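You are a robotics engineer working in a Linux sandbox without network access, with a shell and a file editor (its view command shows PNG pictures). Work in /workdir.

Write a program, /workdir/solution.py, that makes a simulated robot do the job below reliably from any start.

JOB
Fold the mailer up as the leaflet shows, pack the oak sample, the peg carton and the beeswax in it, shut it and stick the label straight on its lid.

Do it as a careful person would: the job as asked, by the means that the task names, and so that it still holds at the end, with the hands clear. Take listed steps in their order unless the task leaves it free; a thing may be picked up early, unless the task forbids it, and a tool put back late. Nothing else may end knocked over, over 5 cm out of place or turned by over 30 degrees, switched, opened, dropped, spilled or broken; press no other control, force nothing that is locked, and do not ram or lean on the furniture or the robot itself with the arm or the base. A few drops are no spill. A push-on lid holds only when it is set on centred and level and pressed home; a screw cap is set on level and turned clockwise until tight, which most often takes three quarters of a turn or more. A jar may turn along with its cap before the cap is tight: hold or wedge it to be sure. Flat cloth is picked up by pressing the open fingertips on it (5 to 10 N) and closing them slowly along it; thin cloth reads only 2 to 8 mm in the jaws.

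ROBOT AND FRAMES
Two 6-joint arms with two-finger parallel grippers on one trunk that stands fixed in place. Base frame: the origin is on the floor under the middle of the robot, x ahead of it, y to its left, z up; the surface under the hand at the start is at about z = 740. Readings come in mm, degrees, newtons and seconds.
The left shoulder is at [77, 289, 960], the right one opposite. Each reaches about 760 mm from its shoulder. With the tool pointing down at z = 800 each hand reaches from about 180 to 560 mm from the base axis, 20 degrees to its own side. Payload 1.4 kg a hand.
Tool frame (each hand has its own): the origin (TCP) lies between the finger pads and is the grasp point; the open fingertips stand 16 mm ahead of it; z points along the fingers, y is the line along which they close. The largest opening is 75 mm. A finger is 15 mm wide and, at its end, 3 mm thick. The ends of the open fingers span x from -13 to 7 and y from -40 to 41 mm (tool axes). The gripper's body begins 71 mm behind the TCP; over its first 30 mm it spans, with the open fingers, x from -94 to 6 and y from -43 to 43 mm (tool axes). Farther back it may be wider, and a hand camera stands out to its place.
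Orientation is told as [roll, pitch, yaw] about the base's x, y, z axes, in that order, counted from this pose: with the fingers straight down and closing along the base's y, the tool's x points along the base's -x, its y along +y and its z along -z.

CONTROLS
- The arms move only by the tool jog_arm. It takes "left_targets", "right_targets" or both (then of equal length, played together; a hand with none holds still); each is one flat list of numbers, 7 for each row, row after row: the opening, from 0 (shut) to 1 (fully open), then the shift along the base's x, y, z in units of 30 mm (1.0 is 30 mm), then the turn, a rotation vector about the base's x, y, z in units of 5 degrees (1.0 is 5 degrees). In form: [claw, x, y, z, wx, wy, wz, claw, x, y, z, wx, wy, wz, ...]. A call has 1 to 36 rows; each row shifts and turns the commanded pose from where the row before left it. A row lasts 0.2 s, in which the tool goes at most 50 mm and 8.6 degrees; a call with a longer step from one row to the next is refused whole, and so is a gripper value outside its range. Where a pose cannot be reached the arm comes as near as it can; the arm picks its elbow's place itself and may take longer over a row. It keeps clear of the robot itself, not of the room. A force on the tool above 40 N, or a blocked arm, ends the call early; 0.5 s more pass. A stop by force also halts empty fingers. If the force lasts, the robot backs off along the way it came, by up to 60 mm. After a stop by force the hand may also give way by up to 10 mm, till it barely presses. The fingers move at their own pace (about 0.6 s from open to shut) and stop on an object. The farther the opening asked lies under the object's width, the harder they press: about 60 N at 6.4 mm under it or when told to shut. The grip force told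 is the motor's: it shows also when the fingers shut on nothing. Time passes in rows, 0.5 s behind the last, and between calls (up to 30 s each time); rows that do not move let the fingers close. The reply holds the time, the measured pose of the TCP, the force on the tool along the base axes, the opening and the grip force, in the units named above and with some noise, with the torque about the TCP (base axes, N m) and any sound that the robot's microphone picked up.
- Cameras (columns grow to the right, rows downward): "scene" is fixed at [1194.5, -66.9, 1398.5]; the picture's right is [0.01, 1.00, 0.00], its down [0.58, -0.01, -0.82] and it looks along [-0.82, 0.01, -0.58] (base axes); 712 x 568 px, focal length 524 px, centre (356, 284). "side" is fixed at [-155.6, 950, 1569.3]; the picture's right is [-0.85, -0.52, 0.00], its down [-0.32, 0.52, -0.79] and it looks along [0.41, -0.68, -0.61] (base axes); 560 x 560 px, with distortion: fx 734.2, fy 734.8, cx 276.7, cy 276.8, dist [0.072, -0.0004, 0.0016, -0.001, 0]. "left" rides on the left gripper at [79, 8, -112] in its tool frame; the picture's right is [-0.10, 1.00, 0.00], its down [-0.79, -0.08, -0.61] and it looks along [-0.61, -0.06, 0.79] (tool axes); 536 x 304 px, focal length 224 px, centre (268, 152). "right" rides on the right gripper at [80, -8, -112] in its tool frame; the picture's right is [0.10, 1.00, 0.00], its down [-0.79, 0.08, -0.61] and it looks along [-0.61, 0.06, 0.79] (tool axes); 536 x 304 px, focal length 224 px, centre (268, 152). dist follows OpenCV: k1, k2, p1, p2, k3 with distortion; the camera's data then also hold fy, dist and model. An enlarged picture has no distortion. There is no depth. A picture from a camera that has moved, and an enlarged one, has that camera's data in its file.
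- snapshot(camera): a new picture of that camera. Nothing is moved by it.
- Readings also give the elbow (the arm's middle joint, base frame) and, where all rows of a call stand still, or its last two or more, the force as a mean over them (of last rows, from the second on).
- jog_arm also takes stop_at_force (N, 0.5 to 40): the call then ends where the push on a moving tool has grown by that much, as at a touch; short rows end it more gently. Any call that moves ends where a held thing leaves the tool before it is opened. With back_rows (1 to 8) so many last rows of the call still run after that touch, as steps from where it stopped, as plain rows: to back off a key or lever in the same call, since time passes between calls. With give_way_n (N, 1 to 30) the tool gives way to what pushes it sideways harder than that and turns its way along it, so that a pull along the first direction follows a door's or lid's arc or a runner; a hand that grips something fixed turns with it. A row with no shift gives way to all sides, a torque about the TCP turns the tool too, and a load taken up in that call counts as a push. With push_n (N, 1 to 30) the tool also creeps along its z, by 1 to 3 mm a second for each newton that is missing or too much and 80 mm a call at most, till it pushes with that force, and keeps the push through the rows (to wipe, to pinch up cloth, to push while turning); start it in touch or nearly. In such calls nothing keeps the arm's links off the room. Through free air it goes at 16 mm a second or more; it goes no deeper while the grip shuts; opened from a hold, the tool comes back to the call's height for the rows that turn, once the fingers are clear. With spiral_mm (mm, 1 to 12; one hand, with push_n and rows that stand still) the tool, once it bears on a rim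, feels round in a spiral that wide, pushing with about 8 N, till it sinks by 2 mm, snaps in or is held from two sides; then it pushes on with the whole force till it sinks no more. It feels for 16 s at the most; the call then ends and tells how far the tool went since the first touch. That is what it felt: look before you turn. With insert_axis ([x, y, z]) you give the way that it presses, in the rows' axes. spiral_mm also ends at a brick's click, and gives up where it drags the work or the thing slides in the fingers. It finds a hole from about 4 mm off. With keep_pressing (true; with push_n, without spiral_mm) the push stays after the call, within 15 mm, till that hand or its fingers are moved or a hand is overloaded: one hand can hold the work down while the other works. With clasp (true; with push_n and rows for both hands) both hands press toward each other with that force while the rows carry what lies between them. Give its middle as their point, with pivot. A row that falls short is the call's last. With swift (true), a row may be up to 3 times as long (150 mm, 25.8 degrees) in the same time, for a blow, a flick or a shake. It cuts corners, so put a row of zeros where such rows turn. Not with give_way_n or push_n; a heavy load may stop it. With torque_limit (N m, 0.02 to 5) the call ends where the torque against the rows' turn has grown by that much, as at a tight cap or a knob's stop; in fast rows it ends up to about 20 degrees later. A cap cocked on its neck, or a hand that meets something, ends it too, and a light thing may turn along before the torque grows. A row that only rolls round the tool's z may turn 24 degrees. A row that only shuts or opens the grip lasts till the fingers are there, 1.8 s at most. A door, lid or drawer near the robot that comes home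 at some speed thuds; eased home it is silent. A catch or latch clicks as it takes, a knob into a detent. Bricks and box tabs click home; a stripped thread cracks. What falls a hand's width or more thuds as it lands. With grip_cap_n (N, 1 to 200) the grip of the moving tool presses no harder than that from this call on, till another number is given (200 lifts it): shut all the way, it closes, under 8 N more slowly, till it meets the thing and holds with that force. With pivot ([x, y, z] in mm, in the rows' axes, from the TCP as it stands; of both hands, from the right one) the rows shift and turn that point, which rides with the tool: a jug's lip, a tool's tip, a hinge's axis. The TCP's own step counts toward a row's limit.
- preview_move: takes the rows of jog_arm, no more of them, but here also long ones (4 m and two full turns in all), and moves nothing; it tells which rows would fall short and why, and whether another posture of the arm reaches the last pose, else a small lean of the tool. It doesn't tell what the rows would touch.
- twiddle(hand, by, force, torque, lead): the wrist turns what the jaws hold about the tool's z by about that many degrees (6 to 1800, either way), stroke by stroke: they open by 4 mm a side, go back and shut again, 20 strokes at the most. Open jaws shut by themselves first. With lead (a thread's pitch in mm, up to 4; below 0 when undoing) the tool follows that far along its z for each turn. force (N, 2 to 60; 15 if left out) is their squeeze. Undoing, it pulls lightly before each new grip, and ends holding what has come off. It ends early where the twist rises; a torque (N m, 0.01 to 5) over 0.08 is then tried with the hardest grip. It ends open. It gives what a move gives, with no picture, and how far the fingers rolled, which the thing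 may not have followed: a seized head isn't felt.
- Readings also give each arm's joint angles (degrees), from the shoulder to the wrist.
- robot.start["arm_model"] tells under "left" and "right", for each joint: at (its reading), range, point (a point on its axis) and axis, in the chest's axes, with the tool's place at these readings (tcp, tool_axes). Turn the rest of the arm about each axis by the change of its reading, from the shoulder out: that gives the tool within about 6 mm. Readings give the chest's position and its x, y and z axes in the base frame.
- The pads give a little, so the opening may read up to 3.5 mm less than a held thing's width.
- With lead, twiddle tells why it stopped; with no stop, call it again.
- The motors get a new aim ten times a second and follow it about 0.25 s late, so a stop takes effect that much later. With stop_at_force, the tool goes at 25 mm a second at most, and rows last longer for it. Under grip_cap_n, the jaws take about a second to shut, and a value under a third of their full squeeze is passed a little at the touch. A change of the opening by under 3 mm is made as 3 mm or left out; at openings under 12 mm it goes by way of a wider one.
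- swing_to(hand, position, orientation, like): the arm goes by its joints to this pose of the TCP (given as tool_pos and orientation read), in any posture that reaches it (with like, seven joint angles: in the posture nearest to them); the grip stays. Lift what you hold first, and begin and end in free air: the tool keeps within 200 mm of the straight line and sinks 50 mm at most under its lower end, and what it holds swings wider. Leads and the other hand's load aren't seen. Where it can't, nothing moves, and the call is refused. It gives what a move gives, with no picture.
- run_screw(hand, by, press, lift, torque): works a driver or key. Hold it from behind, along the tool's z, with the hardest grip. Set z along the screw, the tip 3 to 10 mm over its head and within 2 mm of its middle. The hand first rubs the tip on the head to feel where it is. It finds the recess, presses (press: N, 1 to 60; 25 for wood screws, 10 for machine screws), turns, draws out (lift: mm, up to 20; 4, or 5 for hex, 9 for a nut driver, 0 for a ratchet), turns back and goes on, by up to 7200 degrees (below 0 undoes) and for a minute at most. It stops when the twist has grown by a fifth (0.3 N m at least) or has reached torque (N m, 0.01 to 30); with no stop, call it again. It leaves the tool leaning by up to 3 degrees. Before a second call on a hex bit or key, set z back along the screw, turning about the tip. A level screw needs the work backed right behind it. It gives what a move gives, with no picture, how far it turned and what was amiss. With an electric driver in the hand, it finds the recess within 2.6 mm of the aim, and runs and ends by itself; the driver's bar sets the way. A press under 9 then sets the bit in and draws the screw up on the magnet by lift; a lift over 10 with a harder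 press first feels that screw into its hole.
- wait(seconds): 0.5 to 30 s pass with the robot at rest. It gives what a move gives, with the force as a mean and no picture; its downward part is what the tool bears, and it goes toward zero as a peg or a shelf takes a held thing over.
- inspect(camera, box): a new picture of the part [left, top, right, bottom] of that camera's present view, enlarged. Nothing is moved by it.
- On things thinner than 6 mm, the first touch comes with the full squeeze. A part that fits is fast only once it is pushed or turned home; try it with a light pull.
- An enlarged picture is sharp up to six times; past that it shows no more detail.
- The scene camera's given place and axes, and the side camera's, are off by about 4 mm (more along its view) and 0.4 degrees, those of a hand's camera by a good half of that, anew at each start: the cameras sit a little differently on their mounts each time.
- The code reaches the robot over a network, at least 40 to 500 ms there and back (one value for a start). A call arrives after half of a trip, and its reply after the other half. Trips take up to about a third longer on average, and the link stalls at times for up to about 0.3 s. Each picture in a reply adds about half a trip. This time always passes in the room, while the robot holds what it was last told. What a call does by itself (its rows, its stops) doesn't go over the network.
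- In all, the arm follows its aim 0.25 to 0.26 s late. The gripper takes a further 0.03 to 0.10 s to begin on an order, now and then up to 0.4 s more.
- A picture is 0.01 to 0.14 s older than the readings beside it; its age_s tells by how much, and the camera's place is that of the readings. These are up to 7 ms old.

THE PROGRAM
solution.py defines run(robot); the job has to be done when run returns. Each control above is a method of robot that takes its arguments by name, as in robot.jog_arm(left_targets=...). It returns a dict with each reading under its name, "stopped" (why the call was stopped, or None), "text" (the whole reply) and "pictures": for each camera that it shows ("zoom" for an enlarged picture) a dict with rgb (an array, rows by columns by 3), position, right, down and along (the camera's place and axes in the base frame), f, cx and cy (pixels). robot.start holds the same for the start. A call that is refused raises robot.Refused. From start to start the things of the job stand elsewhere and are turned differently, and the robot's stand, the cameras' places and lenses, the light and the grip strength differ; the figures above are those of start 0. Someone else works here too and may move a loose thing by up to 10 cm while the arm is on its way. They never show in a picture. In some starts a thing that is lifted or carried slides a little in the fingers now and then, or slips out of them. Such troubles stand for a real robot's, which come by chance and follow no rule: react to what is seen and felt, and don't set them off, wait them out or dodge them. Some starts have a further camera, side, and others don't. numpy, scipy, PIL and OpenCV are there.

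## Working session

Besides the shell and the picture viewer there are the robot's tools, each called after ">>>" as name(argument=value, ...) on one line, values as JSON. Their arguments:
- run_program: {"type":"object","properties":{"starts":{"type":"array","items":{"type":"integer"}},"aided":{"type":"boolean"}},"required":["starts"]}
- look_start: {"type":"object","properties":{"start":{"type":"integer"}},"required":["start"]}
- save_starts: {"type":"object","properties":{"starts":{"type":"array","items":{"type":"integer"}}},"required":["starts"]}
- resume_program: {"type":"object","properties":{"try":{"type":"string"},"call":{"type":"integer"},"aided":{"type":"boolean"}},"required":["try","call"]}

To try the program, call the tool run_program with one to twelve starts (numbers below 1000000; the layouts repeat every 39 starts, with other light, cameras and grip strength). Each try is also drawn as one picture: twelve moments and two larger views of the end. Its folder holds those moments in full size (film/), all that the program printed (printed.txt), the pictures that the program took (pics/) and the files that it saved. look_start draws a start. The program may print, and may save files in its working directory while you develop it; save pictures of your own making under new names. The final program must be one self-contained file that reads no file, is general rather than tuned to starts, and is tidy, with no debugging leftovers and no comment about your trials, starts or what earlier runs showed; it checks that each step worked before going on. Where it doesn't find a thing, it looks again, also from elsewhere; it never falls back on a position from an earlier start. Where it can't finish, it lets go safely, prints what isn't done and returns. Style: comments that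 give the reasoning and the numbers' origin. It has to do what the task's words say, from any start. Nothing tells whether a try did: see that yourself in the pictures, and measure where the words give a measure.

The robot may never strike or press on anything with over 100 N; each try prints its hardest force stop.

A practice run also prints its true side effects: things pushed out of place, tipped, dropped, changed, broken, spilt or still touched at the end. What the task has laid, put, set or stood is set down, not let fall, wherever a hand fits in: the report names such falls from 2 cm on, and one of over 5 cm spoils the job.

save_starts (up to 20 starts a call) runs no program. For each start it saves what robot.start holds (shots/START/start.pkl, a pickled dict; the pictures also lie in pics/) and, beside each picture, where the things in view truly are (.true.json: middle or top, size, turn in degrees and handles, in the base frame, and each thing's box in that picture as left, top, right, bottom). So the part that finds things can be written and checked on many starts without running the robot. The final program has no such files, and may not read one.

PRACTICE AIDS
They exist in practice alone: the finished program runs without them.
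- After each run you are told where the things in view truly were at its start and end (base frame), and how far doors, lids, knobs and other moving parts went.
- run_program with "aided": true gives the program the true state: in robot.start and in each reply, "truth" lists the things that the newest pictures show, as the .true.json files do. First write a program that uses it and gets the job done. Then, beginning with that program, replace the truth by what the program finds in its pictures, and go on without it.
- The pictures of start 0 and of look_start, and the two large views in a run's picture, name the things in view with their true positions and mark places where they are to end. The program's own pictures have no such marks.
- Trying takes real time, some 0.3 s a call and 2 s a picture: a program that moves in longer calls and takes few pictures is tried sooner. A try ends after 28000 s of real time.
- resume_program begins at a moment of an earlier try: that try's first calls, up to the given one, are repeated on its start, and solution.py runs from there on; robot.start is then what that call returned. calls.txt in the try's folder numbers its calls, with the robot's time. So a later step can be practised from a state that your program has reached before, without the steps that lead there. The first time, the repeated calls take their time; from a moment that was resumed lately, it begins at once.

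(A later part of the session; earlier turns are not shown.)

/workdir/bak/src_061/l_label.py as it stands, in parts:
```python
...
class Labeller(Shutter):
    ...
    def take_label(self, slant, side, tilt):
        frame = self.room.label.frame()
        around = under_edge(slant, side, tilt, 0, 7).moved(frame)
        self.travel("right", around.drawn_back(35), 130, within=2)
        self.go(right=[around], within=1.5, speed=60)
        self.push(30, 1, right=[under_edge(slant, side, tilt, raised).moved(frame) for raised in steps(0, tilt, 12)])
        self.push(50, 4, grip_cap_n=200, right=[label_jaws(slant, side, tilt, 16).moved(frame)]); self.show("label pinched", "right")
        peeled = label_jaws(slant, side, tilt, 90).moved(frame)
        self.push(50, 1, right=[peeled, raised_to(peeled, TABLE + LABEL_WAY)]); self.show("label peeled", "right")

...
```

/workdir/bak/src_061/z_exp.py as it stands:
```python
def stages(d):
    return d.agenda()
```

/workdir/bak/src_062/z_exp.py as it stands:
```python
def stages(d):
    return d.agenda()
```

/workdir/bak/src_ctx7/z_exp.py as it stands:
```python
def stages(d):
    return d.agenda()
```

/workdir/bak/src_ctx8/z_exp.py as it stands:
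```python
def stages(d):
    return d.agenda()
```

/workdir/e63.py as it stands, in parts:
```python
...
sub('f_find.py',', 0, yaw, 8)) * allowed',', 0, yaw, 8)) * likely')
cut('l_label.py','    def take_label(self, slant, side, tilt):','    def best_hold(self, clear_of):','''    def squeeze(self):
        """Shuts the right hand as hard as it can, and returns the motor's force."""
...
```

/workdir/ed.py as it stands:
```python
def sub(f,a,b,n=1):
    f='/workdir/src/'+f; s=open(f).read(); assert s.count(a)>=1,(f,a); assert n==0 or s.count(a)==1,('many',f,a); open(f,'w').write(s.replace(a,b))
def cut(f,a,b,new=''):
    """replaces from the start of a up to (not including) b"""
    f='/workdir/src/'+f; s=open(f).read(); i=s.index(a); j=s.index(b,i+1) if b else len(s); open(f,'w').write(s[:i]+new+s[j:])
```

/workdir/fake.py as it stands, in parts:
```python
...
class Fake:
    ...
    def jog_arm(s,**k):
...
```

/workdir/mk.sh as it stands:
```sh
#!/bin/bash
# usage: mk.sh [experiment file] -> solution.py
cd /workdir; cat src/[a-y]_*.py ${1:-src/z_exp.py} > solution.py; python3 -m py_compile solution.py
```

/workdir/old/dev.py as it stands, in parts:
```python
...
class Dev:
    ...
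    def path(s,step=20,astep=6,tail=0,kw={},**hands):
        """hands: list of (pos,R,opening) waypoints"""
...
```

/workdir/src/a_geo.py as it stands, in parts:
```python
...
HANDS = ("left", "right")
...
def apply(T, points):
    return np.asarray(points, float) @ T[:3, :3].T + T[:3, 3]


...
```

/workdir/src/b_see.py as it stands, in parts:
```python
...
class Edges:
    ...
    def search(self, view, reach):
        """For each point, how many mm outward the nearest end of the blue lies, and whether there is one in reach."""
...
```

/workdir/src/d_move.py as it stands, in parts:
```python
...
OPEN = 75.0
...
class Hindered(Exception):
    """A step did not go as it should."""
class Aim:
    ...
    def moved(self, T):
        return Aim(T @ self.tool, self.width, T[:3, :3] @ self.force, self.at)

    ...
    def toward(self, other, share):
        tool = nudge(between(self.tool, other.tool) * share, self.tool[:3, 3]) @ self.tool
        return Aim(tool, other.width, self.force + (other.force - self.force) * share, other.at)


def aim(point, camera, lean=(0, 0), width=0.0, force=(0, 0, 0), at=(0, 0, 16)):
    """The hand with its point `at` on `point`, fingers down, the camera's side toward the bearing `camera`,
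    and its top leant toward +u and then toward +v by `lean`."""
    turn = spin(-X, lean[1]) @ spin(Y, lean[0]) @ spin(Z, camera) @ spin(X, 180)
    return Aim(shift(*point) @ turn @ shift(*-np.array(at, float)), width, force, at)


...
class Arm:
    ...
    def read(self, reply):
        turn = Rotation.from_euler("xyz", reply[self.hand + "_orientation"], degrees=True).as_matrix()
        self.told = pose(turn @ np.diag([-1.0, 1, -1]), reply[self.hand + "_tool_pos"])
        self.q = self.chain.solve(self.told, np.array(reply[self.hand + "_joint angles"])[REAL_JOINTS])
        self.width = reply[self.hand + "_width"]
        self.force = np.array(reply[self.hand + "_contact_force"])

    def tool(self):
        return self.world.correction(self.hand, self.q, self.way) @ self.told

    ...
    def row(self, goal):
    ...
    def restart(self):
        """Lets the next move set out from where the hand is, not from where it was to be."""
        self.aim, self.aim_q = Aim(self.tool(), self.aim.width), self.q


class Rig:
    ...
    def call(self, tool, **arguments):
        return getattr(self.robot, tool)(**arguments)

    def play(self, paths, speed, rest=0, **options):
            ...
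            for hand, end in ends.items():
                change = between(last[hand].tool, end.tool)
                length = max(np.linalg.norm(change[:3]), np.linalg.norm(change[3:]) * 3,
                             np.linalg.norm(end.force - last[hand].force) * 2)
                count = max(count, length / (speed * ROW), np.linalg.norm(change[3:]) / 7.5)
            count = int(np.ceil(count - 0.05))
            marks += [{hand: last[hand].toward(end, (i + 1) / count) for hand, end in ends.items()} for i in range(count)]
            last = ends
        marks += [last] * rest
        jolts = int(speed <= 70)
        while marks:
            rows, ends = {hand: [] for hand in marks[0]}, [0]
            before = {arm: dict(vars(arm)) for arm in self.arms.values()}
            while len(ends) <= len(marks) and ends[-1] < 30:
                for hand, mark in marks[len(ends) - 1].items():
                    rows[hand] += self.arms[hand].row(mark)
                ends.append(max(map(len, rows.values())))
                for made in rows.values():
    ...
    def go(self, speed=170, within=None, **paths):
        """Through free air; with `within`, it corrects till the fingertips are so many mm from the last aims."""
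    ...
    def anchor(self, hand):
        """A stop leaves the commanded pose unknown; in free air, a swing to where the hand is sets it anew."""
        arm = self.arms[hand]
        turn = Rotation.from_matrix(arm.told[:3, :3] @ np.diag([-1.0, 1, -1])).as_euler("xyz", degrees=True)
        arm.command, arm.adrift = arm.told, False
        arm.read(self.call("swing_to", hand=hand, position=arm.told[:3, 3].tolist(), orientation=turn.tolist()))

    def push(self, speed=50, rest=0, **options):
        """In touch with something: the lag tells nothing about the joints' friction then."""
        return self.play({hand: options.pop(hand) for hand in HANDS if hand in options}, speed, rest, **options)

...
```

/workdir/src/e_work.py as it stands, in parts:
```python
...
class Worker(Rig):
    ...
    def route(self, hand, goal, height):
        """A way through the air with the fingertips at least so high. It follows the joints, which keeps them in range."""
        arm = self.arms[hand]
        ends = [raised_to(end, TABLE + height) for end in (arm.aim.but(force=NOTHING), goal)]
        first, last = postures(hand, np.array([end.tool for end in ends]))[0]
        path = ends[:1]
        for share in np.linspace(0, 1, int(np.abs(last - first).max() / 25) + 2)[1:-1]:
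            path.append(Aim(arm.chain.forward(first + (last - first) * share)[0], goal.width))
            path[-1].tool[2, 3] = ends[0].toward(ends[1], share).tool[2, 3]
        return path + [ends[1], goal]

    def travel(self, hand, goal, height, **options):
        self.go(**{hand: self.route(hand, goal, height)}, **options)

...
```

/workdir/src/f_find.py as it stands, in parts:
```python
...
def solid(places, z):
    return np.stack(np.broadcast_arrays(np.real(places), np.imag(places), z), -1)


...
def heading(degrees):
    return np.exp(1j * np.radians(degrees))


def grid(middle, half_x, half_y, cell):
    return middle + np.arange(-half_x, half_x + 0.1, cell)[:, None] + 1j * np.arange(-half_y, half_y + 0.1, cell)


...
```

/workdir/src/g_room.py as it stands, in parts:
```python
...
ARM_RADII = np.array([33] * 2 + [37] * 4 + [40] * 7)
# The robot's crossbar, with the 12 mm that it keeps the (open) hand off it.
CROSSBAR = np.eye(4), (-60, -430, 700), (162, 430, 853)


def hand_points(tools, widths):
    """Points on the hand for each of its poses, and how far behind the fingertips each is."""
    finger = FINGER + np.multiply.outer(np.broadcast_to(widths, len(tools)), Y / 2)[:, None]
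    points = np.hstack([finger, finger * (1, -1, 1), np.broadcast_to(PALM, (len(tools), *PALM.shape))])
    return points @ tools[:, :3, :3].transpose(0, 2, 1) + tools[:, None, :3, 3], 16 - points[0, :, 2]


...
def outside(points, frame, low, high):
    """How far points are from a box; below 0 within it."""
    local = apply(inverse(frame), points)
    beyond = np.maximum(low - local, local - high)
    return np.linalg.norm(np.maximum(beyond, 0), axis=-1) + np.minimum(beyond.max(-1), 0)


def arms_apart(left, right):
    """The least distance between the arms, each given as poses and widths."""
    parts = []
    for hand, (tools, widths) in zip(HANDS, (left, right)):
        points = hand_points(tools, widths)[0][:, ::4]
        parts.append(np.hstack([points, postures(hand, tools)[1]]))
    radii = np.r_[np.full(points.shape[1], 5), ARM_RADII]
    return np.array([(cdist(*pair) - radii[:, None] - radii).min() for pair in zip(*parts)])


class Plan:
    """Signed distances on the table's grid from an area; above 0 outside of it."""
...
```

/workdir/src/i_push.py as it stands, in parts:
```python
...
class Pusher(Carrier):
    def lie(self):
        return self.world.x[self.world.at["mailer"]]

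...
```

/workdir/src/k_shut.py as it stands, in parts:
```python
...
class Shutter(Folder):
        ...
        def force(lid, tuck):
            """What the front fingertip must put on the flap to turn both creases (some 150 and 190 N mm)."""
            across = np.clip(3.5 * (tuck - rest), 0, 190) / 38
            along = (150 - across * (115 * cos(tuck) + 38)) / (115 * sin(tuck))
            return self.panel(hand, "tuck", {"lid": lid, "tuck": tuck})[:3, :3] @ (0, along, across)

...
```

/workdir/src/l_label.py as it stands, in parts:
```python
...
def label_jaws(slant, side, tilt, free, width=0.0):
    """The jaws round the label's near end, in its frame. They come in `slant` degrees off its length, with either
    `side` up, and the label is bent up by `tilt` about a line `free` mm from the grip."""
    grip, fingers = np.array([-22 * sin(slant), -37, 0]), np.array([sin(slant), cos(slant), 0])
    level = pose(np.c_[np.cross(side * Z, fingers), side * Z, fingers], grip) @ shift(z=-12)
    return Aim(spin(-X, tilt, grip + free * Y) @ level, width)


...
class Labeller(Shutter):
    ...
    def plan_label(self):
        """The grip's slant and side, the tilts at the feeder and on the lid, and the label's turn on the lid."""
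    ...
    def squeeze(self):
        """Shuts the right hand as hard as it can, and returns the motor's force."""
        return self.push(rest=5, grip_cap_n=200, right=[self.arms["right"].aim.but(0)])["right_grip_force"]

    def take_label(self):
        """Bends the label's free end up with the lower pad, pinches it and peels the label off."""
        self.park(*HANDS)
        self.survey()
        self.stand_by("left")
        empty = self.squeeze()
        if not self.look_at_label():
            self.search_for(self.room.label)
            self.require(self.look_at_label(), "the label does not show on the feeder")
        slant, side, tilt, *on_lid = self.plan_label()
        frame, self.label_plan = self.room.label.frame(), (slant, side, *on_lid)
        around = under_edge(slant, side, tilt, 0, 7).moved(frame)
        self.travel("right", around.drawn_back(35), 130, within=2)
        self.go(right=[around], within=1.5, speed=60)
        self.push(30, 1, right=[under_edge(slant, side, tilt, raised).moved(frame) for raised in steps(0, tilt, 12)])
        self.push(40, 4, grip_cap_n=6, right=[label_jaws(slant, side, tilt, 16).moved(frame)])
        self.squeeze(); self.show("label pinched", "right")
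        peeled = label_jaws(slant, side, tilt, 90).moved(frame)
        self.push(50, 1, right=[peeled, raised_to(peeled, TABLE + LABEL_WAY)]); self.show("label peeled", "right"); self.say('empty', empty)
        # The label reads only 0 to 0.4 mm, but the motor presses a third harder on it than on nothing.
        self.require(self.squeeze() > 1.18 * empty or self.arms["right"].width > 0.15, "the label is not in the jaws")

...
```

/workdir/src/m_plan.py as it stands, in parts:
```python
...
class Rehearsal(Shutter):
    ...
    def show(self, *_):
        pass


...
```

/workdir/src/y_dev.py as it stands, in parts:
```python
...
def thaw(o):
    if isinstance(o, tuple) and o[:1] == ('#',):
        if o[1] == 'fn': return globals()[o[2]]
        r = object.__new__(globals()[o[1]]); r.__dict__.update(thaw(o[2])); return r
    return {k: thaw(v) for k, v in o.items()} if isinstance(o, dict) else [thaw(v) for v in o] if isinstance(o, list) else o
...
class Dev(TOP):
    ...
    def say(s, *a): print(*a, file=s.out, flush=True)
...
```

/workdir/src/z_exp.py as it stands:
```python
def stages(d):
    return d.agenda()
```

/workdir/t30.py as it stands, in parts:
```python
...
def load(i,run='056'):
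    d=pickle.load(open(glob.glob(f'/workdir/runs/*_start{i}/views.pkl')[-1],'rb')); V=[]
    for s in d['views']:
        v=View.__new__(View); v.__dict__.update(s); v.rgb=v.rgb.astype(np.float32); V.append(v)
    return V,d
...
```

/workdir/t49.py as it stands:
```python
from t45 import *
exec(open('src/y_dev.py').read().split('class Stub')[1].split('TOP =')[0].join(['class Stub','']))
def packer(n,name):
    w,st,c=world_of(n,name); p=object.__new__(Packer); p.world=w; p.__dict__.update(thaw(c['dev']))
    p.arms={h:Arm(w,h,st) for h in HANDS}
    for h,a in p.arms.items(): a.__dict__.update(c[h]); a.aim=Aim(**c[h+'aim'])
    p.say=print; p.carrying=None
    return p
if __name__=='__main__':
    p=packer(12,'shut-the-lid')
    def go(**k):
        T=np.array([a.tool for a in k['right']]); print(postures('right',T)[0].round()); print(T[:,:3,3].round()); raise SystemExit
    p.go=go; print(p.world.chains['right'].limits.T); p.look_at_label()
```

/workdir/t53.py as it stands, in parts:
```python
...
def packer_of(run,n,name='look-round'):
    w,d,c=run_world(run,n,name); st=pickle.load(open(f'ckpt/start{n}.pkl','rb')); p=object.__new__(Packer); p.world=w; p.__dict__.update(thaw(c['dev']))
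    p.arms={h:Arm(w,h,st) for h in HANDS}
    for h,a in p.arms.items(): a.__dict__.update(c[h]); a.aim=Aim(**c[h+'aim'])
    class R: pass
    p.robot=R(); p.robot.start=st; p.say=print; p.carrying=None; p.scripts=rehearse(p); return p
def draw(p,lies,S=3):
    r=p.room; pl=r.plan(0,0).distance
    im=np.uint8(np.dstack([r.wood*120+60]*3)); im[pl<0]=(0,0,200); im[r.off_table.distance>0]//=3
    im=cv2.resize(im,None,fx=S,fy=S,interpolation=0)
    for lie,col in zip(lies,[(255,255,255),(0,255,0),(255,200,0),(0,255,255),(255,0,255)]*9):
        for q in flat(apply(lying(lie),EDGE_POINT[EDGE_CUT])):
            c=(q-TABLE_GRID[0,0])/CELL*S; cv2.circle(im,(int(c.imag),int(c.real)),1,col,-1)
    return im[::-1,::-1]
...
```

View /workdir/start0/pics/000_side.png

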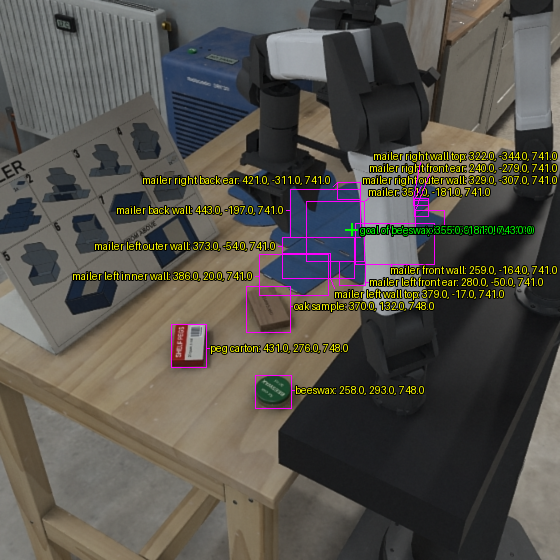

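```bash
cd /workdir && cp src/z_exp.py z_plain.py && cat > e64.py <<'F'
def stages(d):
    def exp():
        R=d.robot
        def rows(dx,n): return [1,dx/30,0,0,0,0,0]*n
        def rep(tag,r): d.say(tag, r['left_tool_pos'], r['left_orientation'], [l for l in r['text'].split('\n') if 'reach' in l])
        d.go(left=[aim((300,100,800),180,(0,0),OPEN)],within=2)
        rep('0',R.jog_arm(left_targets=rows(0,2)))
        rep('free there and back',R.jog_arm(left_targets=rows(-10,3)+rows(10,3)+rows(0,2)))
        rep('far there and back',R.jog_arm(left_targets=rows(-10,9)+rows(10,9)+rows(0,2)))
        d.anchor('left'); d.go(left=[aim((300,100,800),180,(0,0),OPEN)],within=2)
        rep('0',R.jog_arm(left_targets=rows(0,2)))
        rep('far there',R.jog_arm(left_targets=rows(-10,9)))
        rep('back',R.jog_arm(left_targets=rows(10,9)+rows(0,2)))
        d.anchor('left')
        for b in (-60,-30,0,30,60):
          for cam,z,lean in ((180,900,0),(180,880,15),(0,900,0),(90,900,0),(0,880,25)):
            w=heading(b); p=60-300j+260*w
            g=aim(solid(p,z),b+cam,solid(-lean*w,0),OPEN)
            try:
                d.travel('right',g,130)
                r=R.preview_move(right_targets=[1,-5*w.real/30,-5*w.imag/30,0,0,0,0]*34)
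                d.say('B',b,cam,z,lean,re.sub(r'rows? [0-9, ]{20,}','rows',r['text'])[:330].replace('\n',' | '))
            except Hindered as e: d.say('B',b,cam,z,lean,'H',e); d.anchor('right')
    return [('exp',exp)]
F
./mk.sh e64.py
```

```text
(no output)
```

>>> run_program(starts=[16], aided=true)

```text
start 16: the program ran to its end; ended at 175 s after 71 calls; force stops 0; side effects: none; picture: runs/063_start16/film.png
truly, at the start (base frame, mm): mailer middle [424.0, -99.0, 741.0], turned -89.0 degrees; oak sample middle [545.0, 312.0, 748.0], turned -171.0 degrees; mailer inside top [428.0, -99.0, 743.0], turned -89.0 degrees; peg carton middle [301.0, 313.0, 748.0], turned -142.0 degrees; beeswax middle [489.0, 189.0, 748.0], turned -122.0 degrees; label middle [284.0, -401.0, 815.0], turned -88.0 degrees; mailer front wall middle [331.0, -101.0, 741.0], turned to 0.0 degrees (shut 90.0, open 0.0); mailer left front ear middle [330.0, 16.0, 741.0], turned to -0.0 degrees (shut 90.0, open 0.0); mailer right front ear middle [335.0, -217.0, 741.0], turned to -0.0 degrees (shut 90.0, open 0.0); mailer left outer wall middle [422.0, 29.0, 741.0], turned to -0.0 degrees (shut 90.0, open 0.0); mailer right outer wall middle [427.0, -227.0, 741.0], turned to -0.0 degrees (shut 90.0, open 0.0); mailer left wall top middle [421.0, 67.0, 741.0], turned to 0.0 degrees (shut 90.0, open 0.0); mailer right wall top middle [428.0, -265.0, 741.0], turned to 0.0 degrees (shut 90.0, open 0.0); mailer back wall middle [518.0, -97.0, 741.0], turned to -0.0 degrees (shut 90.0, open 0.0); mailer left inner wall middle [420.0, 104.0, 741.0], turned to 0.0 degrees (shut 90.0, open 0.0); mailer left back ear middle [514.0, 19.0, 741.0], turned to 0.0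 degrees (shut 90.0, open 0.0)
truly, at the end (base frame, mm): mailer middle [424.0, -99.0, 741.0], turned -89.0 degrees; oak sample middle [545.0, 312.0, 748.0], turned -171.0 degrees; mailer inside top [428.0, -99.0, 743.0], turned -89.0 degrees; peg carton middle [301.0, 313.0, 748.0], turned -142.0 degrees; beeswax middle [489.0, 189.0, 748.0], turned -122.0 degrees; label middle [284.0, -401.0, 815.0], turned -88.0 degrees; mailer left front ear middle [330.0, 16.0, 741.0], turned to -0.0 degrees (shut 90.0, open 0.0); mailer left inner wall middle [420.0, 104.0, 741.0], turned to 0.0 degrees (shut 90.0, open 0.0); mailer left wall top middle [421.0, 67.0, 741.0], turned to 0.0 degrees (shut 90.0, open 0.0); mailer left outer wall middle [422.0, 29.0, 741.0], turned to -0.0 degrees (shut 90.0, open 0.0); mailer front wall middle [331.0, -101.0, 741.0], turned to 0.0 degrees (shut 90.0, open 0.0); mailer left back ear middle [514.0, 19.0, 741.0], turned to 0.0 degrees (shut 90.0, open 0.0); mailer right front ear middle [335.0, -217.0, 741.0], turned to -0.0 degrees (shut 90.0, open 0.0); mailer back wall middle [518.0, -97.0, 741.0], turned to -0.0 degrees (shut 90.0, open 0.0); mailer right outer wall middle [427.0, -227.0, 741.0], turned to -0.0 degrees (shut 90.0, open 0.0); mailer left lid wing middle [608.0, 13.0, 741.0], turned to 0.0 degrees (shut 90.0, open 0.0)
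truly, parts that move: mailer front wall turns from 90 (shut) to 0 (open) degrees: 0 at the start, 0 to 0 on the way, 0 at the end; mailer left front ear turns from 90 (shut) to 0 (open) degrees: -0 at the start, -0 to -0 on the way, -0 at the end; mailer right front ear turns from 90 (shut) to 0 (open) degrees: -0 at the start, -0 to -0 on the way, -0 at the end; mailer left outer wall turns from 90 (shut) to 0 (open) degrees: -0 at the start, -0 to -0 on the way, -0 at the end; mailer right outer wall turns from 90 (shut) to 0 (open) degrees: -0 at the start, -0 to -0 on the way, -0 at the end; mailer left wall top turns from 90 (shut) to 0 (open) degrees: 0 at the start, 0 to 0 on the way, 0 at the end; mailer right wall top turns from 90 (shut) to 0 (open) degrees: 0 at the start, 0 to 0 on the way, 0 at the end; mailer back wall turns from 90 (shut) to 0 (open) degrees: -0 at the start, -0 to -0 on the way, -0 at the end
```

```bash
cd /workdir && cut -c1-380 runs/063_start16/log.txt | head -60
```

```text
0 [301.1, 100.3, 818.7] [-0.2, -0.3, 0.1] []
free there and back [303.7, 97.9, 826.9] [-1.3, -1.7, 0.2] []
far there and back [304.2, 97.7, 827.0] [-1.3, -1.8, 0.1] []
0 [300.2, 100.3, 818.3] [-0.1, 0.0, 0.1] []
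far there [209.6, 103.5, 816.1] [1.0, 1.3, 0.0] []
back [300.4, 100.6, 819.0] [-0.2, -0.2, 0.1] []
B -60 180 900 0 right hand would fall short: rows(row 25: the arm would meet the robot's body; short by 6.0 mm and 0.0 degrees; no clear posture reaches the last pose from here; it does with the tool turned by [8.0, 29.0, 1.0] degrees about the base axes)
B -60 180 880 15 right hand would fall short: rows(row 15: the arm would meet the robot's body; short by 5.0 mm and 0.0 degrees; no clear posture reaches the last pose from here)
B -60 0 900 0 right hand would fall short: rows(row 17: the arm would meet the robot's body; short by 4.0 mm and 0.0 degrees; no clear posture reaches the last pose from here)
B -60 90 900 0 right hand would fall short: rows(row 29: the arm would meet the robot's body; short by 4.0 mm and 0.0 degrees; no clear posture reaches the last pose from here)
B -60 0 880 25 right hand would fall short: rows(row 11: the arm would meet the robot's body; short by 5.0 mm and 0.0 degrees; no clear posture reaches the last pose from here)
B -30 180 900 0 right hand would fall short: rows(row 27: the arm would meet the robot's body; short by 5.0 mm and 0.0 degrees; no clear posture reaches the last pose from here; it does with the tool turned by [-8.0, 29.0, 0.0] degrees about the base axes)
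B -30 180 880 15 right hand would fall short: rows(row 14: the arm would meet the robot's body; short by 4.0 mm and 0.0 degrees; no clear posture reaches the last pose from here)
B -30 0 900 0 right hand would fall short: rows(row 17: the arm would meet the robot's body; short by 5.0 mm and 0.0 degrees; no clear posture reaches the last pose from here)
B -30 90 900 0 right hand would fall short: rows(row 28: the arm would meet the robot's body; short by 4.0 mm and 0.0 degrees; no clear posture reaches the last pose from here)
B -30 0 880 25 right hand would fall short: rows(row 15: the arm would meet the robot's body; short by 4.0 mm and 0.0 degrees; no clear posture reaches the last pose from here)
B 0 180 900 0 right hand would fall short: rows(row 26: the arm would meet the robot's body; short by 3.0 mm and 0.0 degrees; no clear posture reaches the last pose from here; it does with the tool turned by [-22.0, 21.0, 0.0] degrees about the base axes)
B 0 180 880 15 right hand would fall short: rows(row 14: the arm would meet the robot's body; short by 4.0 mm and 0.0 degrees; no clear posture reaches the last pose from here)
B 0 0 900 0 right hand would fall short: rows(row 17: the arm would meet the robot's body; short by 6.0 mm and 0.0 degrees; no clear posture reaches the last pose from here)
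B 0 90 900 0 right hand would fall short: rows(row 28: the arm would meet the robot's body; short by 5.0 mm and 0.0 degrees; no clear posture reaches the last pose from here)
B 0 0 880 25 right hand would fall short: rows(row 18: the arm would meet the robot's body; short by 4.0 mm and 0.0 degrees; no clear posture reaches the last pose from here)
B 30 180 900 0 right hand would fall short: rows(row 27: the arm would meet the robot's body; short by 6.0 mm and 0.0 degrees; no clear posture reaches the last pose from here; it does with the tool turned by [-29.0, 7.0, 0.0] degrees about the base axes)
B 30 180 880 15 right hand would fall short: rows(row 15: the arm would meet the robot's body; short by 6.0 mm and 0.0 degrees; no clear posture reaches the last pose from here)
B 30 0 900 0 right hand would fall short: rows(row 17: the arm would meet the robot's body; short by 6.0 mm and 0.0 degrees; no clear posture reaches the last pose from here)
B 30 90 900 0 right hand would fall short: rows(row 29: the arm would meet the robot's body; short by 5.0 mm and 0.0 degrees; no clear posture reaches the last pose from here)
B 30 0 880 25 right hand would fall short: rows(row 16: the arm would meet the robot's body; short by 5.0 mm and 0.0 degrees; no clear posture reaches the last pose from here)
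B 60 180 900 0 right hand would fall short: rows(row 27: the arm would meet the robot's body; short by 6.0 mm and 0.0 degrees; no clear posture reaches the last pose from here; it does with the tool turned by [-26.0, 15.0, 0.0] degrees about the base axes)
B 60 180 880 15 right hand would fall short: rows(row 14: the arm would meet the robot's body; short by 4.0 mm and 0.0 degrees; no clear posture reaches the last pose from here)
B 60 0 900 0 right hand would fall short: rows(row 17: the arm would meet the robot's body; short by 6.0 mm and 0.0 degrees; no clear posture reaches the last pose from here)
B 60 90 900 0 right hand would fall short: rows(row 29: the arm would meet the robot's body; short by 5.0 mm and 0.0 degrees; no clear posture reaches the last pose from here)
B 60 0 880 25 right hand would fall short: rows(row 10: the arm would meet the robot's body; short by 4.0 mm and 0.0 degrees; no clear posture reaches the last pose from here)
== exp done at call 40 t=175
END 40 174.8 cpu 2 wall 121 MB 119
```

```bash
cd /workdir && cat > e64.py <<'F'
def stages(d):
    def exp():
        R=d.robot
        def rows(dx,n): return [1,dx/30,0,0,0,0,0]*n
        def rep(tag,r): d.say(tag, r['clock'], r['left_tool_pos'], r['left_orientation'], r['stopped'], [l for l in r['text'].split('\n') if 'reach' in l])
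        for step,n in ((10,12),(40,3)):
            d.anchor('left'); d.go(left=[aim((300,100,800),90,(0,0),OPEN)],within=2)
            rep('0',R.jog_arm(left_targets=rows(0,2)))
            rep('free there and back',R.jog_arm(left_targets=rows(-10,3)+rows(10,3)+rows(0,2)))
            r=R.jog_arm(left_targets=rows(-step,n)+rows(step,n)+rows(0,2)); rep('far there and back',r)
            k=int(re.search(r'row (\d+)',r['text'])[1])
            rep('rest',R.jog_arm(left_targets=rows(0,2)))
            rep('back',R.jog_arm(left_targets=rows(step,k)+rows(0,2)))
    return [('exp',exp)]
F
./mk.sh e64.py
```

```text
(no output)
```

>>> run_program(starts=[16], aided=true)

```text
start 16: the program ran to its end; ended at 25 s after 17 calls; force stops 0; side effects: none; picture: runs/064_start16/film.png
truly, at the start (base frame, mm): mailer middle [424.0, -99.0, 741.0], turned -89.0 degrees; oak sample middle [545.0, 312.0, 748.0], turned -171.0 degrees; mailer inside top [428.0, -99.0, 743.0], turned -89.0 degrees; peg carton middle [301.0, 313.0, 748.0], turned -142.0 degrees; beeswax middle [489.0, 189.0, 748.0], turned -122.0 degrees; label middle [284.0, -401.0, 815.0], turned -88.0 degrees; mailer front wall middle [331.0, -101.0, 741.0], turned to 0.0 degrees (shut 90.0, open 0.0); mailer left front ear middle [330.0, 16.0, 741.0], turned to -0.0 degrees (shut 90.0, open 0.0); mailer right front ear middle [335.0, -217.0, 741.0], turned to -0.0 degrees (shut 90.0, open 0.0); mailer left outer wall middle [422.0, 29.0, 741.0], turned to -0.0 degrees (shut 90.0, open 0.0); mailer right outer wall middle [427.0, -227.0, 741.0], turned to -0.0 degrees (shut 90.0, open 0.0); mailer left wall top middle [421.0, 67.0, 741.0], turned to 0.0 degrees (shut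 90.0, open 0.0); mailer right wall top middle [428.0, -265.0, 741.0], turned to 0.0 degrees (shut 90.0, open 0.0); mailer back wall middle [518.0, -97.0, 741.0], turned to -0.0 degrees (shut 90.0, open 0.0); mailer left inner wall middle [420.0, 104.0, 741.0], turned to 0.0 degrees (shut 90.0, open 0.0); mailer left back ear middle [514.0, 19.0, 741.0], turned to 0.0 degrees (shut 90.0, open 0.0)
truly, at the end (base frame, mm): mailer middle [424.0, -99.0, 741.0], turned -89.0 degrees; oak sample middle [545.0, 312.0, 748.0], turned -171.0 degrees; mailer inside top [428.0, -99.0, 743.0], turned -89.0 degrees; peg carton middle [301.0, 313.0, 748.0], turned -142.0 degrees; beeswax middle [489.0, 189.0, 748.0], turned -122.0 degrees; label middle [284.0, -401.0, 815.0], turned -88.0 degrees; mailer left front ear middle [330.0, 16.0, 741.0], turned to -0.0 degrees (shut 90.0, open 0.0); mailer left inner wall middle [420.0, 104.0, 741.0], turned to 0.0 degrees (shut 90.0, open 0.0); mailer left wall top middle [421.0, 67.0, 741.0], turned to 0.0 degrees (shut 90.0, open 0.0); mailer left outer wall middle [422.0, 29.0, 741.0], turned to -0.0 degrees (shut 90.0, open 0.0); mailer front wall middle [331.0, -101.0, 741.0], turned to 0.0 degrees (shut 90.0, open 0.0); mailer right front ear middle [335.0, -217.0, 741.0], turned to -0.0 degrees (shut 90.0, open 0.0); mailer left back ear middle [514.0, 19.0, 741.0], turned to 0.0 degrees (shut 90.0, open 0.0); mailer right outer wall middle [427.0, -227.0, 741.0], turned to -0.0 degrees (shut 90.0, open 0.0); mailer right wall top middle [428.0, -265.0, 741.0], turned to 0.0 degrees (shut 90.0, open 0.0); mailer back wall middle [518.0, -97.0, 741.0], turned to -0.0 degrees (shut 90.0, open 0.0)
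truly, parts that move: mailer front wall turns from 90 (shut) to 0 (open) degrees: 0 at the start, 0 to 0 on the way, 0 at the end; mailer left front ear turns from 90 (shut) to 0 (open) degrees: -0 at the start, -0 to -0 on the way, -0 at the end; mailer right front ear turns from 90 (shut) to 0 (open) degrees: -0 at the start, -0 to -0 on the way, -0 at the end; mailer left outer wall turns from 90 (shut) to 0 (open) degrees: -0 at the start, -0 to -0 on the way, -0 at the end; mailer right outer wall turns from 90 (shut) to 0 (open) degrees: -0 at the start, -0 to -0 on the way, -0 at the end; mailer left wall top turns from 90 (shut) to 0 (open) degrees: 0 at the start, 0 to 0 on the way, 0 at the end; mailer right wall top turns from 90 (shut) to 0 (open) degrees: 0 at the start, 0 to 0 on the way, 0 at the end; mailer back wall turns from 90 (shut) to 0 (open) degrees: -0 at the start, -0 to -0 on the way, -0 at the end
```

```bash
cd /workdir && cut -c1-300 runs/064_start16/log.txt | head -60
```

```text
0 7.2 [300.6, 101.4, 818.4] [0.3, 0.1, -89.9] None []
free there and back 9.4 [303.1, 97.5, 826.7] [1.6, -1.3, -89.6] None []
far there and back 11.7 [218.1, 101.3, 822.7] [0.2, 0.2, -89.7] None ["left hand out of reach, approached as far as the arm can: row 9 (row 9: the arm would meet the robot's body; short by 5.0 mm and 0.0 degrees)"]
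rest 12.7 [218.1, 101.4, 822.7] [0.2, 0.2, -89.7] None []
back 15.5 [307.6, 96.7, 828.3] [1.7, -1.3, -89.5] None []
0 18.2 [300.9, 100.7, 818.8] [0.2, -0.1, -89.8] None []
free there and back 20.4 [301.7, 98.5, 817.7] [0.6, -0.7, -89.9] None []
far there and back 21.6 [222.3, 97.0, 815.9] [-0.6, 0.6, -90.1] None ["left hand out of reach, approached as far as the arm can: row 3 (row 3: the arm would meet the robot's body; short by 42.0 mm and 0.0 degrees)"]
rest 22.6 [222.2, 97.0, 815.9] [-0.6, 0.6, -90.1] None []
back 23.6 [267.4, 93.3, 818.6] [0.7, -1.0, -89.9] None ['left hand out of reach, approached as far as the arm can: row 2 (row 2: the arm would meet the other arm; short by 35.0 mm and 0.0 degrees)']
== exp done at call 7 t=25
END 7 24.6 cpu 1 wall 16 MB 118
```

```bash
cd /workdir && grep -n "CROSSBAR" src/*.py | cut -c1-170; cat src/m_plan.py; cat ed.py
```

```text
src/d_move.py:123:            if outside(hand_points(command[None], OPEN)[0], *CROSSBAR).min() > 6:
src/g_room.py:27:CROSSBAR = np.eye(4), (-60, -430, 700), (162, 430, 853)
src/g_room.py:163:                     (outside(balls, *CROSSBAR) - ARM_RADII).min(1) / 25 + 0.5])
src/h_carry.py:22:                       outside(hand_points(tools, OPEN)[0], *CROSSBAR).min(1) / 16], 0)
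src/m_plan.py:83:                     outside(apply(lie, self.commanded), *CROSSBAR).min() / 16, -room.off_table(flat(tips)).max(initial=-99) / 12,


# ---------------------------------------------------------------- choosing where to fold

class Rehearsal(Shutter):
    """Goes through the moves without the robot, with the mailer at the origin, and notes where hands and card get to."""

    def __init__(self, rig):
        self.world = World(rig.robot.start)
        self.arms = {hand: Arm(self.world, hand, rig.robot.start) for hand in HANDS}
        for hand, arm in self.arms.items():
            arm.aim = self.placed(hand, [PARKED])[0]
        self.moments, self.card, self.aside, self.clicks, self.curled = [], [], set(), 0, {}

    def play(self, paths, *_, **options):
        self.aside -= set(paths)
        for k in range(max(map(len, paths.values()))):
            ends = {hand: paths[hand][min(k, len(paths[hand]) - 1)] if hand in paths else arm.aim for hand, arm in self.arms.items()}
            count = int(max(np.abs(between(self.arms[hand].aim.tool, ends[hand].tool) / (30, 30, 30, 15, 15, 15)).max() for hand in paths)) + 1
            self.moments += [{hand: arm.aim.toward(ends[hand], (i + 1) / count) for hand, arm in self.arms.items() if hand not in self.aside}
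                             for i in range(count)]
            for hand in paths:
                self.arms[hand].aim = ends[hand]
        self.card.append(card_points(self.world.frames()))
        self.clicks += 2

    def go(self, speed=None, within=None, **paths):
        self.play(paths)

    def insist(self, hand, path, *_, **options):
        self.play({hand: path})

    def route(self, hand, goal, height):
        return [raised_to(self.arms[hand].aim.but(force=NOTHING), TABLE + height), goal]

    def stand_by(self, *hands):
        self.park(*hands)
        self.aside |= set(hands)

    def survey(self, *_, **options):
        return 1

    def require(self, holds, complaint):
        pass

    def show(self, *_):
        pass


class Script:
    """What a rehearsal needs, wherever the mailer lies."""

    def __init__(self, rehearsal):
        def distinct(hands, moments):
            moments = [moment for moment in moments if all(hand in moment for hand in hands)]
            tools = np.array([[moment[hand].tool for hand in hands] for moment in moments])
            keep = thinned((tools[..., :3, :] * (60, 60, 60, 1)).reshape(len(tools), -1), 15)
            return [(tools[keep, k], np.array([moments[i][hand].width for i in keep])) for k, hand in enumerate(hands)]

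        def underside(points):
            points = points[np.argsort(points[:, 2])]
            return points[thinned(points[:, :2], 10)]

        def swept(moments):
            return underside(np.vstack([hand_points(*distinct([hand], moments)[0])[0].reshape(-1, 3) for hand in HANDS]))

        self.poses = {hand: distinct([hand], rehearsal.moments)[0] for hand in HANDS}
        pairs = distinct(HANDS, rehearsal.moments)
        lie = shift(390) @ spin(Z, -90)
        nearest = np.argsort(arms_apart(*[(lie @ tools, widths) for tools, widths in pairs]))[:40]
        self.pairs = [(tools[nearest], widths[nearest]) for tools, widths in pairs]
        self.hands = swept(rehearsal.moments)
        # The robot checks the commanded pose, which lies some 1.5 mm farther for each newton.
        self.commanded = swept([{hand: one.moved(shift(*1.5 * one.force)).but(OPEN) for hand, one in moment.items()}
                                for moment in rehearsal.moments])
        self.card = underside(np.vstack(rehearsal.card))

    def margins(self, world, room, x, y, yaw):
        lie = shift(x, y) @ spin(Z, yaw)
        hands, card = apply(lie, self.hands), apply(lie, self.card)
        tips = hands[hands[:, 2] < TABLE + 5]
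        return np.r_[room.clearance(hands, room.feeder()).min() / 14, room.clearance(card, room.feeder()).min() / 12,
                     outside(apply(lie, self.commanded), *CROSSBAR).min() / 16, -room.off_table(flat(tips)).max(initial=-99) / 12,
                     arms_apart(*[(lie @ tools, widths) for tools, widths in self.pairs]).min() / 25,
                     np.concatenate([arm_margins(world, room, hand, lie @ self.poses[hand][0]).min(1) for hand in HANDS])]


def rehearse(rig):
    rehearsal, scripts = Rehearsal(rig), {}
    for part, moves in (("ears", rehearsal.ear_steps()), ("box", rehearsal.box_steps()), ("lid", rehearsal.lid_steps())):
        rehearsal.moments, rehearsal.card = [], []
        for step in moves:
            step.action()
        scripts[part] = Script(rehearsal)
    return scripts
def sub(f,a,b,n=1):
    f='/workdir/src/'+f; s=open(f).read(); assert s.count(a)>=1,(f,a); assert n==0 or s.count(a)==1,('many',f,a); open(f,'w').write(s.replace(a,b))
def cut(f,a,b,new=''):
    """replaces from the start of a up to (not including) b"""
    f='/workdir/src/'+f; s=open(f).read(); i=s.index(a); j=s.index(b,i+1) if b else len(s); open(f,'w').write(s[:i]+new+s[j:])
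```

```bash
cd /workdir && cp z_plain.py src/z_exp.py && python3 - <<'F'
from ed import *
sub('g_room.py','''# The robot's crossbar, with the 12 mm that it keeps the (open) hand off it.
CROSSBAR = np.eye(4), (-60, -430, 700), (162, 430, 853)

''','''
''')
sub('g_room.py','''def arms_apart(''','''def off_body(points):
    """How far points are from the robot's crossbar and shoulders, less the 12 mm that it keeps the (open) hand off them."""
    shoulders = np.maximum(np.hypot(points[..., 0] - 60, np.abs(points[..., 1]) - 300) - 72, points[..., 2] - 1005)
    return np.minimum(outside(points, np.eye(4), (-60, -430, 700), (162, 430, 853)), shoulders)


def arms_apart(''')
sub('g_room.py','(outside(balls, *CROSSBAR) - ARM_RADII)','(off_body(balls) - ARM_RADII)')
sub('h_carry.py','outside(hand_points(tools, OPEN)[0], *CROSSBAR)','off_body(hand_points(tools, OPEN)[0])')
sub('m_plan.py','outside(apply(lie, self.commanded), *CROSSBAR)','off_body(apply(lie, self.commanded))')
sub('d_move.py','outside(hand_points(command[None], OPEN)[0], *CROSSBAR).min() > 6','off_body(hand_points(command[None], OPEN)[0]).min() > 6')
sub('e_work.py','''            path[-1].tool[2, 3] = ends[0].toward(ends[1], share).tool[2, 3]
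''','''            tool = path[-1].tool
            tool[2, 3] = ends[0].toward(ends[1], share).tool[2, 3]
            while off_body(hand_points(tool[None], OPEN)[0]).min() < 20:
                tool[0, 3] += 8
''')
cut('d_move.py','        jolts = int(speed <= 70)','    def go(','''        return self.send(marks + [last] * rest, int(speed <= 70), options)

    def send(self, marks, jolts, options):
        """Plays the marks in calls of about 30 rows. It goes on where card slips from the jaws that was only being bent,
        after so many `jolts` of card that snaps through, and till rows have fallen short by 12 mm in all."""
        slack = 12
        while marks:
            rows, ends, states = {hand: [] for hand in marks[0]}, [0], [self.states()]
            while len(ends) <= len(marks) and ends[-1] < 30:
                for hand, mark in marks[len(ends) - 1].items():
                    rows[hand] += self.arms[hand].row(mark)
                ends.append(max(map(len, rows.values())))
                states.append(self.states())
                for made in rows.values():
                    made += [[made[-1][0]] + [0] * 6] * (ends[-1] - len(made))
            try:
                reply = self.call("jog_arm", **options, **{
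                    hand + "_targets": [float(x) for row in made for x in row] for hand, made in rows.items()})
            except self.robot.Refused as refusal:
                self.states(states[0])
                raise Hindered(str(refusal)) from None
            self.clicks += reply.get("heard", "").count("click")
            done, stop = len(ends) - 1, reply["stopped"]
            short = re.search(r"row (\\d+): .*short by ([\\d.]+) mm and ([\\d.]+) deg", reply["text"])
            if short and not stop:
                done = np.searchsorted(ends, int(short[1]))
                self.states(states[done])
                slack -= float(short[2]) + float(short[3]) if int(short[1]) in ends else np.inf
            for hand, arm in self.arms.items():
                arm.read(reply)
                arm.adrift |= bool(short) and hand in rows
            if stop or slack < 0:
                holding = {hand: arm.aim for hand, arm in self.arms.items() if hand not in rows and arm.aim.force.any()}
                for hand in HANDS if stop else rows:
                    self.arms[hand].command, self.arms[hand].adrift = self.arms[hand].told, True
                    self.arms[hand].restart()
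                jolts -= "force on the tool" in (stop or "")
                if self.carrying or jolts < 0 or not re.search("left the tool|force on the tool", stop or ""):
                    raise Hindered(stop or "a pose is out of reach")
                done = min(np.searchsorted(ends, int(re.search(r"row (\\d+)", stop)[1])), len(marks) - 1)
                marks = [{**mark, **holding} for mark in marks]
            marks = marks[done:]
        return reply

    def states(self, earlier=()):
        """All that is known of the arms; an earlier such state is first restored."""
        for arm, state in zip(self.arms.values(), earlier):
            vars(arm).update(state)
        return [dict(vars(arm)) for arm in self.arms.values()]

''')
sub('d_move.py','''        marks += [last] * rest
''','')
sub('l_label.py','''        self.push(40, 4, grip_cap_n=6, right=[label_jaws(slant, side, tilt, 16).moved(frame)])
        self.squeeze(); self.show("label pinched", "right")
''','''        self.push(50, 4, grip_cap_n=200, right=[label_jaws(slant, side, tilt, 16).moved(frame)]); self.show("label pinched", "right")
''')
F
grep -n "lead\b" src/d_move.py | head; git diff --stat 2>/dev/null | tail -1
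cat > t59.py <<'F'
from t53 import *
import sys
run,n=sys.argv[1],int(sys.argv[2])
p=packer_of(run,n,'shut-the-lid'); np.set_printoptions(precision=2,suppress=True,linewidth=200)
L=p.room.label; print(L.place,L.yaw,p.lie(),p.tr['label']['centre'])
print(p.plan_label())
if len(sys.argv)>3:
    p.room.off_rest.distance[:]=999; print('no rest',p.plan_label())
cv2.imwrite('tmp/m.png',draw(p,[p.lie()]))
F
export OMP_NUM_THREADS=1; ./mk.sh; python3 t59.py 062 16;  python3 t59.py 062 22 x
```

```text
93:        self.lead = np.outer([-1, 1], [0.3, 1.0, 0.8, 0.6, 0.6, 0.4])
119:        lead = self.lead.mean(0) + (self.lead[1] - self.lead[0]) / 2 * self.way + load
120:        command = self.chain.forward(np.clip(q + lead, *self.chain.limits.T))[0]
132:        lead = self.chain.solve(self.command, self.q) - self.q
134:            self.lead[side, moved] += 0.7 * np.clip(lead - self.lead[side], -0.8, 0.8)[moved]
(280.3344225024355-397.48511374229906j) -87.82467220780381 [383.4    7.64 -90.91] [284.0, -401.0, 815.0]
label plan (np.float64(0.43735782452350225), np.float64(-45.0), 1, np.int64(66), np.int64(45), 0)
(np.float64(-45.0), 1, np.int64(66), np.int64(45), 0)
(596.264408630006-354.2074362431297j) 52.96626755067757 [391.98  -2.22 -84.99] [598.0, -356.0, 815.0]
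label plan (np.float64(0.552808220330929), np.float64(75.0), 1, np.int64(66), np.int64(45), 180)
(np.float64(75.0), 1, np.int64(66), np.int64(45), 180)
label plan (np.float64(0.552808220330929), np.float64(75.0), 1, np.int64(66), np.int64(45), 180)
no rest (np.float64(75.0), 1, np.int64(66), np.int64(45), 180)
```

```bash
cd /workdir && cat > t60.py <<'F'
from t49 import *
import glob,os
np.set_printoptions(precision=0,suppress=True,linewidth=200)
for n in range(39):
    fs=sorted(glob.glob(f'ckpt/{n}_look-round_*.pkl'),key=os.path.getmtime)
    t=None
    for f in glob.glob(f'shots/{n}/pics/*.true.json')+glob.glob(f'shots/{n}/*.true.json'):
        import json
        j=json.load(open(f)); j=j if isinstance(j,list) else j.get('things',j)
        for th in j:
            if th['name']=='label': t=th
    s=f"{n} true {t['centre'][:2] if t else None} {t['yaw'] if t else None}"
    if fs:
        d=thaw(pickle.load(open(fs[-1],'rb'))['dev']); L=d['room'].label; s+=f" mine {L.place:.0f} {L.yaw:.0f}"
        if t and abs((L.yaw-t['yaw']+180)%360-180)>20: s+=' WRONG'
    print(s)
F
python3 t60.py
```

```text
0 true [443.0, -487.0] -50.0 mine 448-484j -50
1 true [360.0, -294.0] -118.0 mine 362-300j -119
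2 true [471.0, -411.0] -67.0 mine 473-414j -68
3 true [242.0, -312.0] -65.0 mine 239-308j -65
4 true [318.0, -481.0] -75.0 mine 316-478j -75
5 true [397.0, -247.0] -119.0 mine 392-245j -119
6 true [486.0, -346.0] -91.0 mine 483-346j -91
7 true [393.0, -336.0] -83.0 mine 388-331j -84
8 true [351.0, -332.0] -105.0 mine 353-335j -104
9 true [500.0, -325.0] -85.0 mine 496-323j -85
10 true [481.0, -500.0] -68.0 mine 480-497j -68
11 true [419.0, -313.0] -119.0 mine 417-311j -119
12 true [379.0, -460.0] -84.0 mine 799+331j 71 WRONG
13 true [386.0, -508.0] -81.0 mine 387-506j -81
14 true [488.0, -312.0] -98.0 mine 485-312j -98
15 true [460.0, -405.0] -112.0 mine 460-403j -112
16 true [284.0, -401.0] -88.0 mine 280-397j -88
17 true [576.0, -281.0] -121.0 mine 577-282j 61 WRONG
18 true [515.0, -392.0] -53.0 mine 516-395j -53
19 true [553.0, -295.0] -82.0 mine 549-297j -82
20 true [487.0, -371.0] -86.0 mine 487-372j -86
21 true [429.0, -370.0] -117.0 mine 428-367j -118
22 true [598.0, -356.0] -127.0 mine 596-354j 53 WRONG
23 true [328.0, -346.0] -69.0 mine 332-349j -69
24 true [421.0, -391.0] -76.0
25 true [263.0, -355.0] -83.0 mine 263-353j -83
26 true [474.0, -247.0] -81.0
27 true [378.0, -246.0] -99.0
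28 true [475.0, -380.0] -98.0
29 true [257.0, -419.0] -114.0
30 true [418.0, -251.0] -119.0
31 true [270.0, -305.0] -92.0
32 true [359.0, -343.0] -80.0 mine 355-340j -80
33 true [466.0, -242.0] -79.0
34 true [344.0, -378.0] -82.0
35 true [555.0, -363.0] -58.0
36 true [294.0, -345.0] -94.0 mine 294-346j -94
37 true [269.0, -366.0] -113.0
38 true [490.0, -469.0] -96.0
```

```bash
cd /workdir && cat > t60.py <<'F'
from t49 import *
import glob,os,json
for n in range(39):
    fs=sorted(glob.glob(f'ckpt/{n}_look-round_*.pkl'),key=os.path.getmtime)
    if not fs: continue
    d=thaw(pickle.load(open(fs[-1],'rb'))['dev']); r=d['room']; L=r.label; t=d['tr']['label']
    c=complex(*t['centre'][:2]); pl=Plan(r.blank); pl.distance=r.wood
    b=grid(62j,45,24,4)*heading(t['yaw'])
    print(n,'feeder side %.2f free side %.2f'%(pl(c+b).mean(),pl(c-b).mean()),end=' | ')
F
python3 t60.py; grep -n "def mosaic" -A22 src/*.py | cut -d- -f3- | cut -c1-200; grep -n "def grid" -A5 src/*.py | cut -c1-200
```

```text
0 feeder side 0.00 free side 0.52 | 1 feeder side 0.00 free side 0.69 | 2 feeder side 0.00 free side 0.99 | 3 feeder side 0.00 free side 0.53 | 4 feeder side 0.00 free side 0.62 | 5 feeder side 0.02 free side 0.84 | 6 feeder side 0.00 free side 0.74 | 7 feeder side 0.01 free side 0.74 | 8 feeder side 0.00 free side 0.87 | 9 feeder side 0.00 free side 0.78 | 10 feeder side 0.00 free side 0.81 | 11 feeder side 0.00 free side 0.85 | 12 feeder side 0.00 free side 0.56 | 13 feeder side 0.00 free side 0.77 | 14 feeder side 0.01 free side 0.89 | 15 feeder side 0.00 free side 0.73 | 16 feeder side 0.01 free side 0.42 | 17 feeder side 0.00 free side 0.90 | 18 feeder side 0.00 free side 0.91 | 19 feeder side 0.00 free side 0.95 | 20 feeder side 0.00 free side 0.65 | 21 feeder side 0.00 free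 side 0.54 | 22 feeder side 0.00 free side 0.74 | 23 feeder side 0.00 free side 0.46 | 25 feeder side 0.00 free side 0.64 | 32 feeder side 0.01 free side 0.71 | 36 feeder side 0.00 free side 0.35 | src/f_find.py:56:def mosaic(views, looks, places, z, sharpness=2):
    """The mean of a look over all views, at places; near and steep views count most. Returns their number, too."""
    total, weights, count = 0, 1e-9, 0
    for view in views:
        values = sample(view, np.float32(looks(*np.float32(view.tones))), places, z)
        rise = view.camera[2, 3] - z
        weight = (view.f[0] * rise / (np.abs(places - flat(view.camera[:3, 3])) ** 2 + rise ** 2)) ** sharpness
        seen = np.isfinite(values)
        total, weights, count = total + np.nan_to_num(values) * weight, weights + weight * seen, count + seen
    return np.float32(total / weights), count


# Sheen takes redness and yellowness from the table in the ratio 0.6, so red - 0.6 yellow is a hue.
def looks_like_table(light, red, yellow):
    return ramp(np.abs(red), 0.08, 0.05) * ramp(np.abs(yellow), 0.13, 0.08) * ramp(light, -1.1, -0.8)


def looks_unlike_card(light, red, yellow):
    return ramp(red + yellow, -0.7, -0.4)


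def looks_like_paper(light, red, yellow):
    return ramp(light, -0.7, -0.2) * ramp(yellow, -0.06, -0.14) * ramp(red + yellow, -0.9, -0.7)
src/f_find.py:25:def grid(middle, half_x, half_y, cell):
src/f_find.py-26-    return middle + np.arange(-half_x, half_x + 0.1, cell)[:, None] + 1j * np.arange(-half_y, half_y + 0.1, cell)
src/f_find.py-27-
src/f_find.py-28-
src/f_find.py-29-def ramp(x, zero, one):
src/f_find.py-30-    return np.clip((x - zero) / (one - zero), 0, 1)
```

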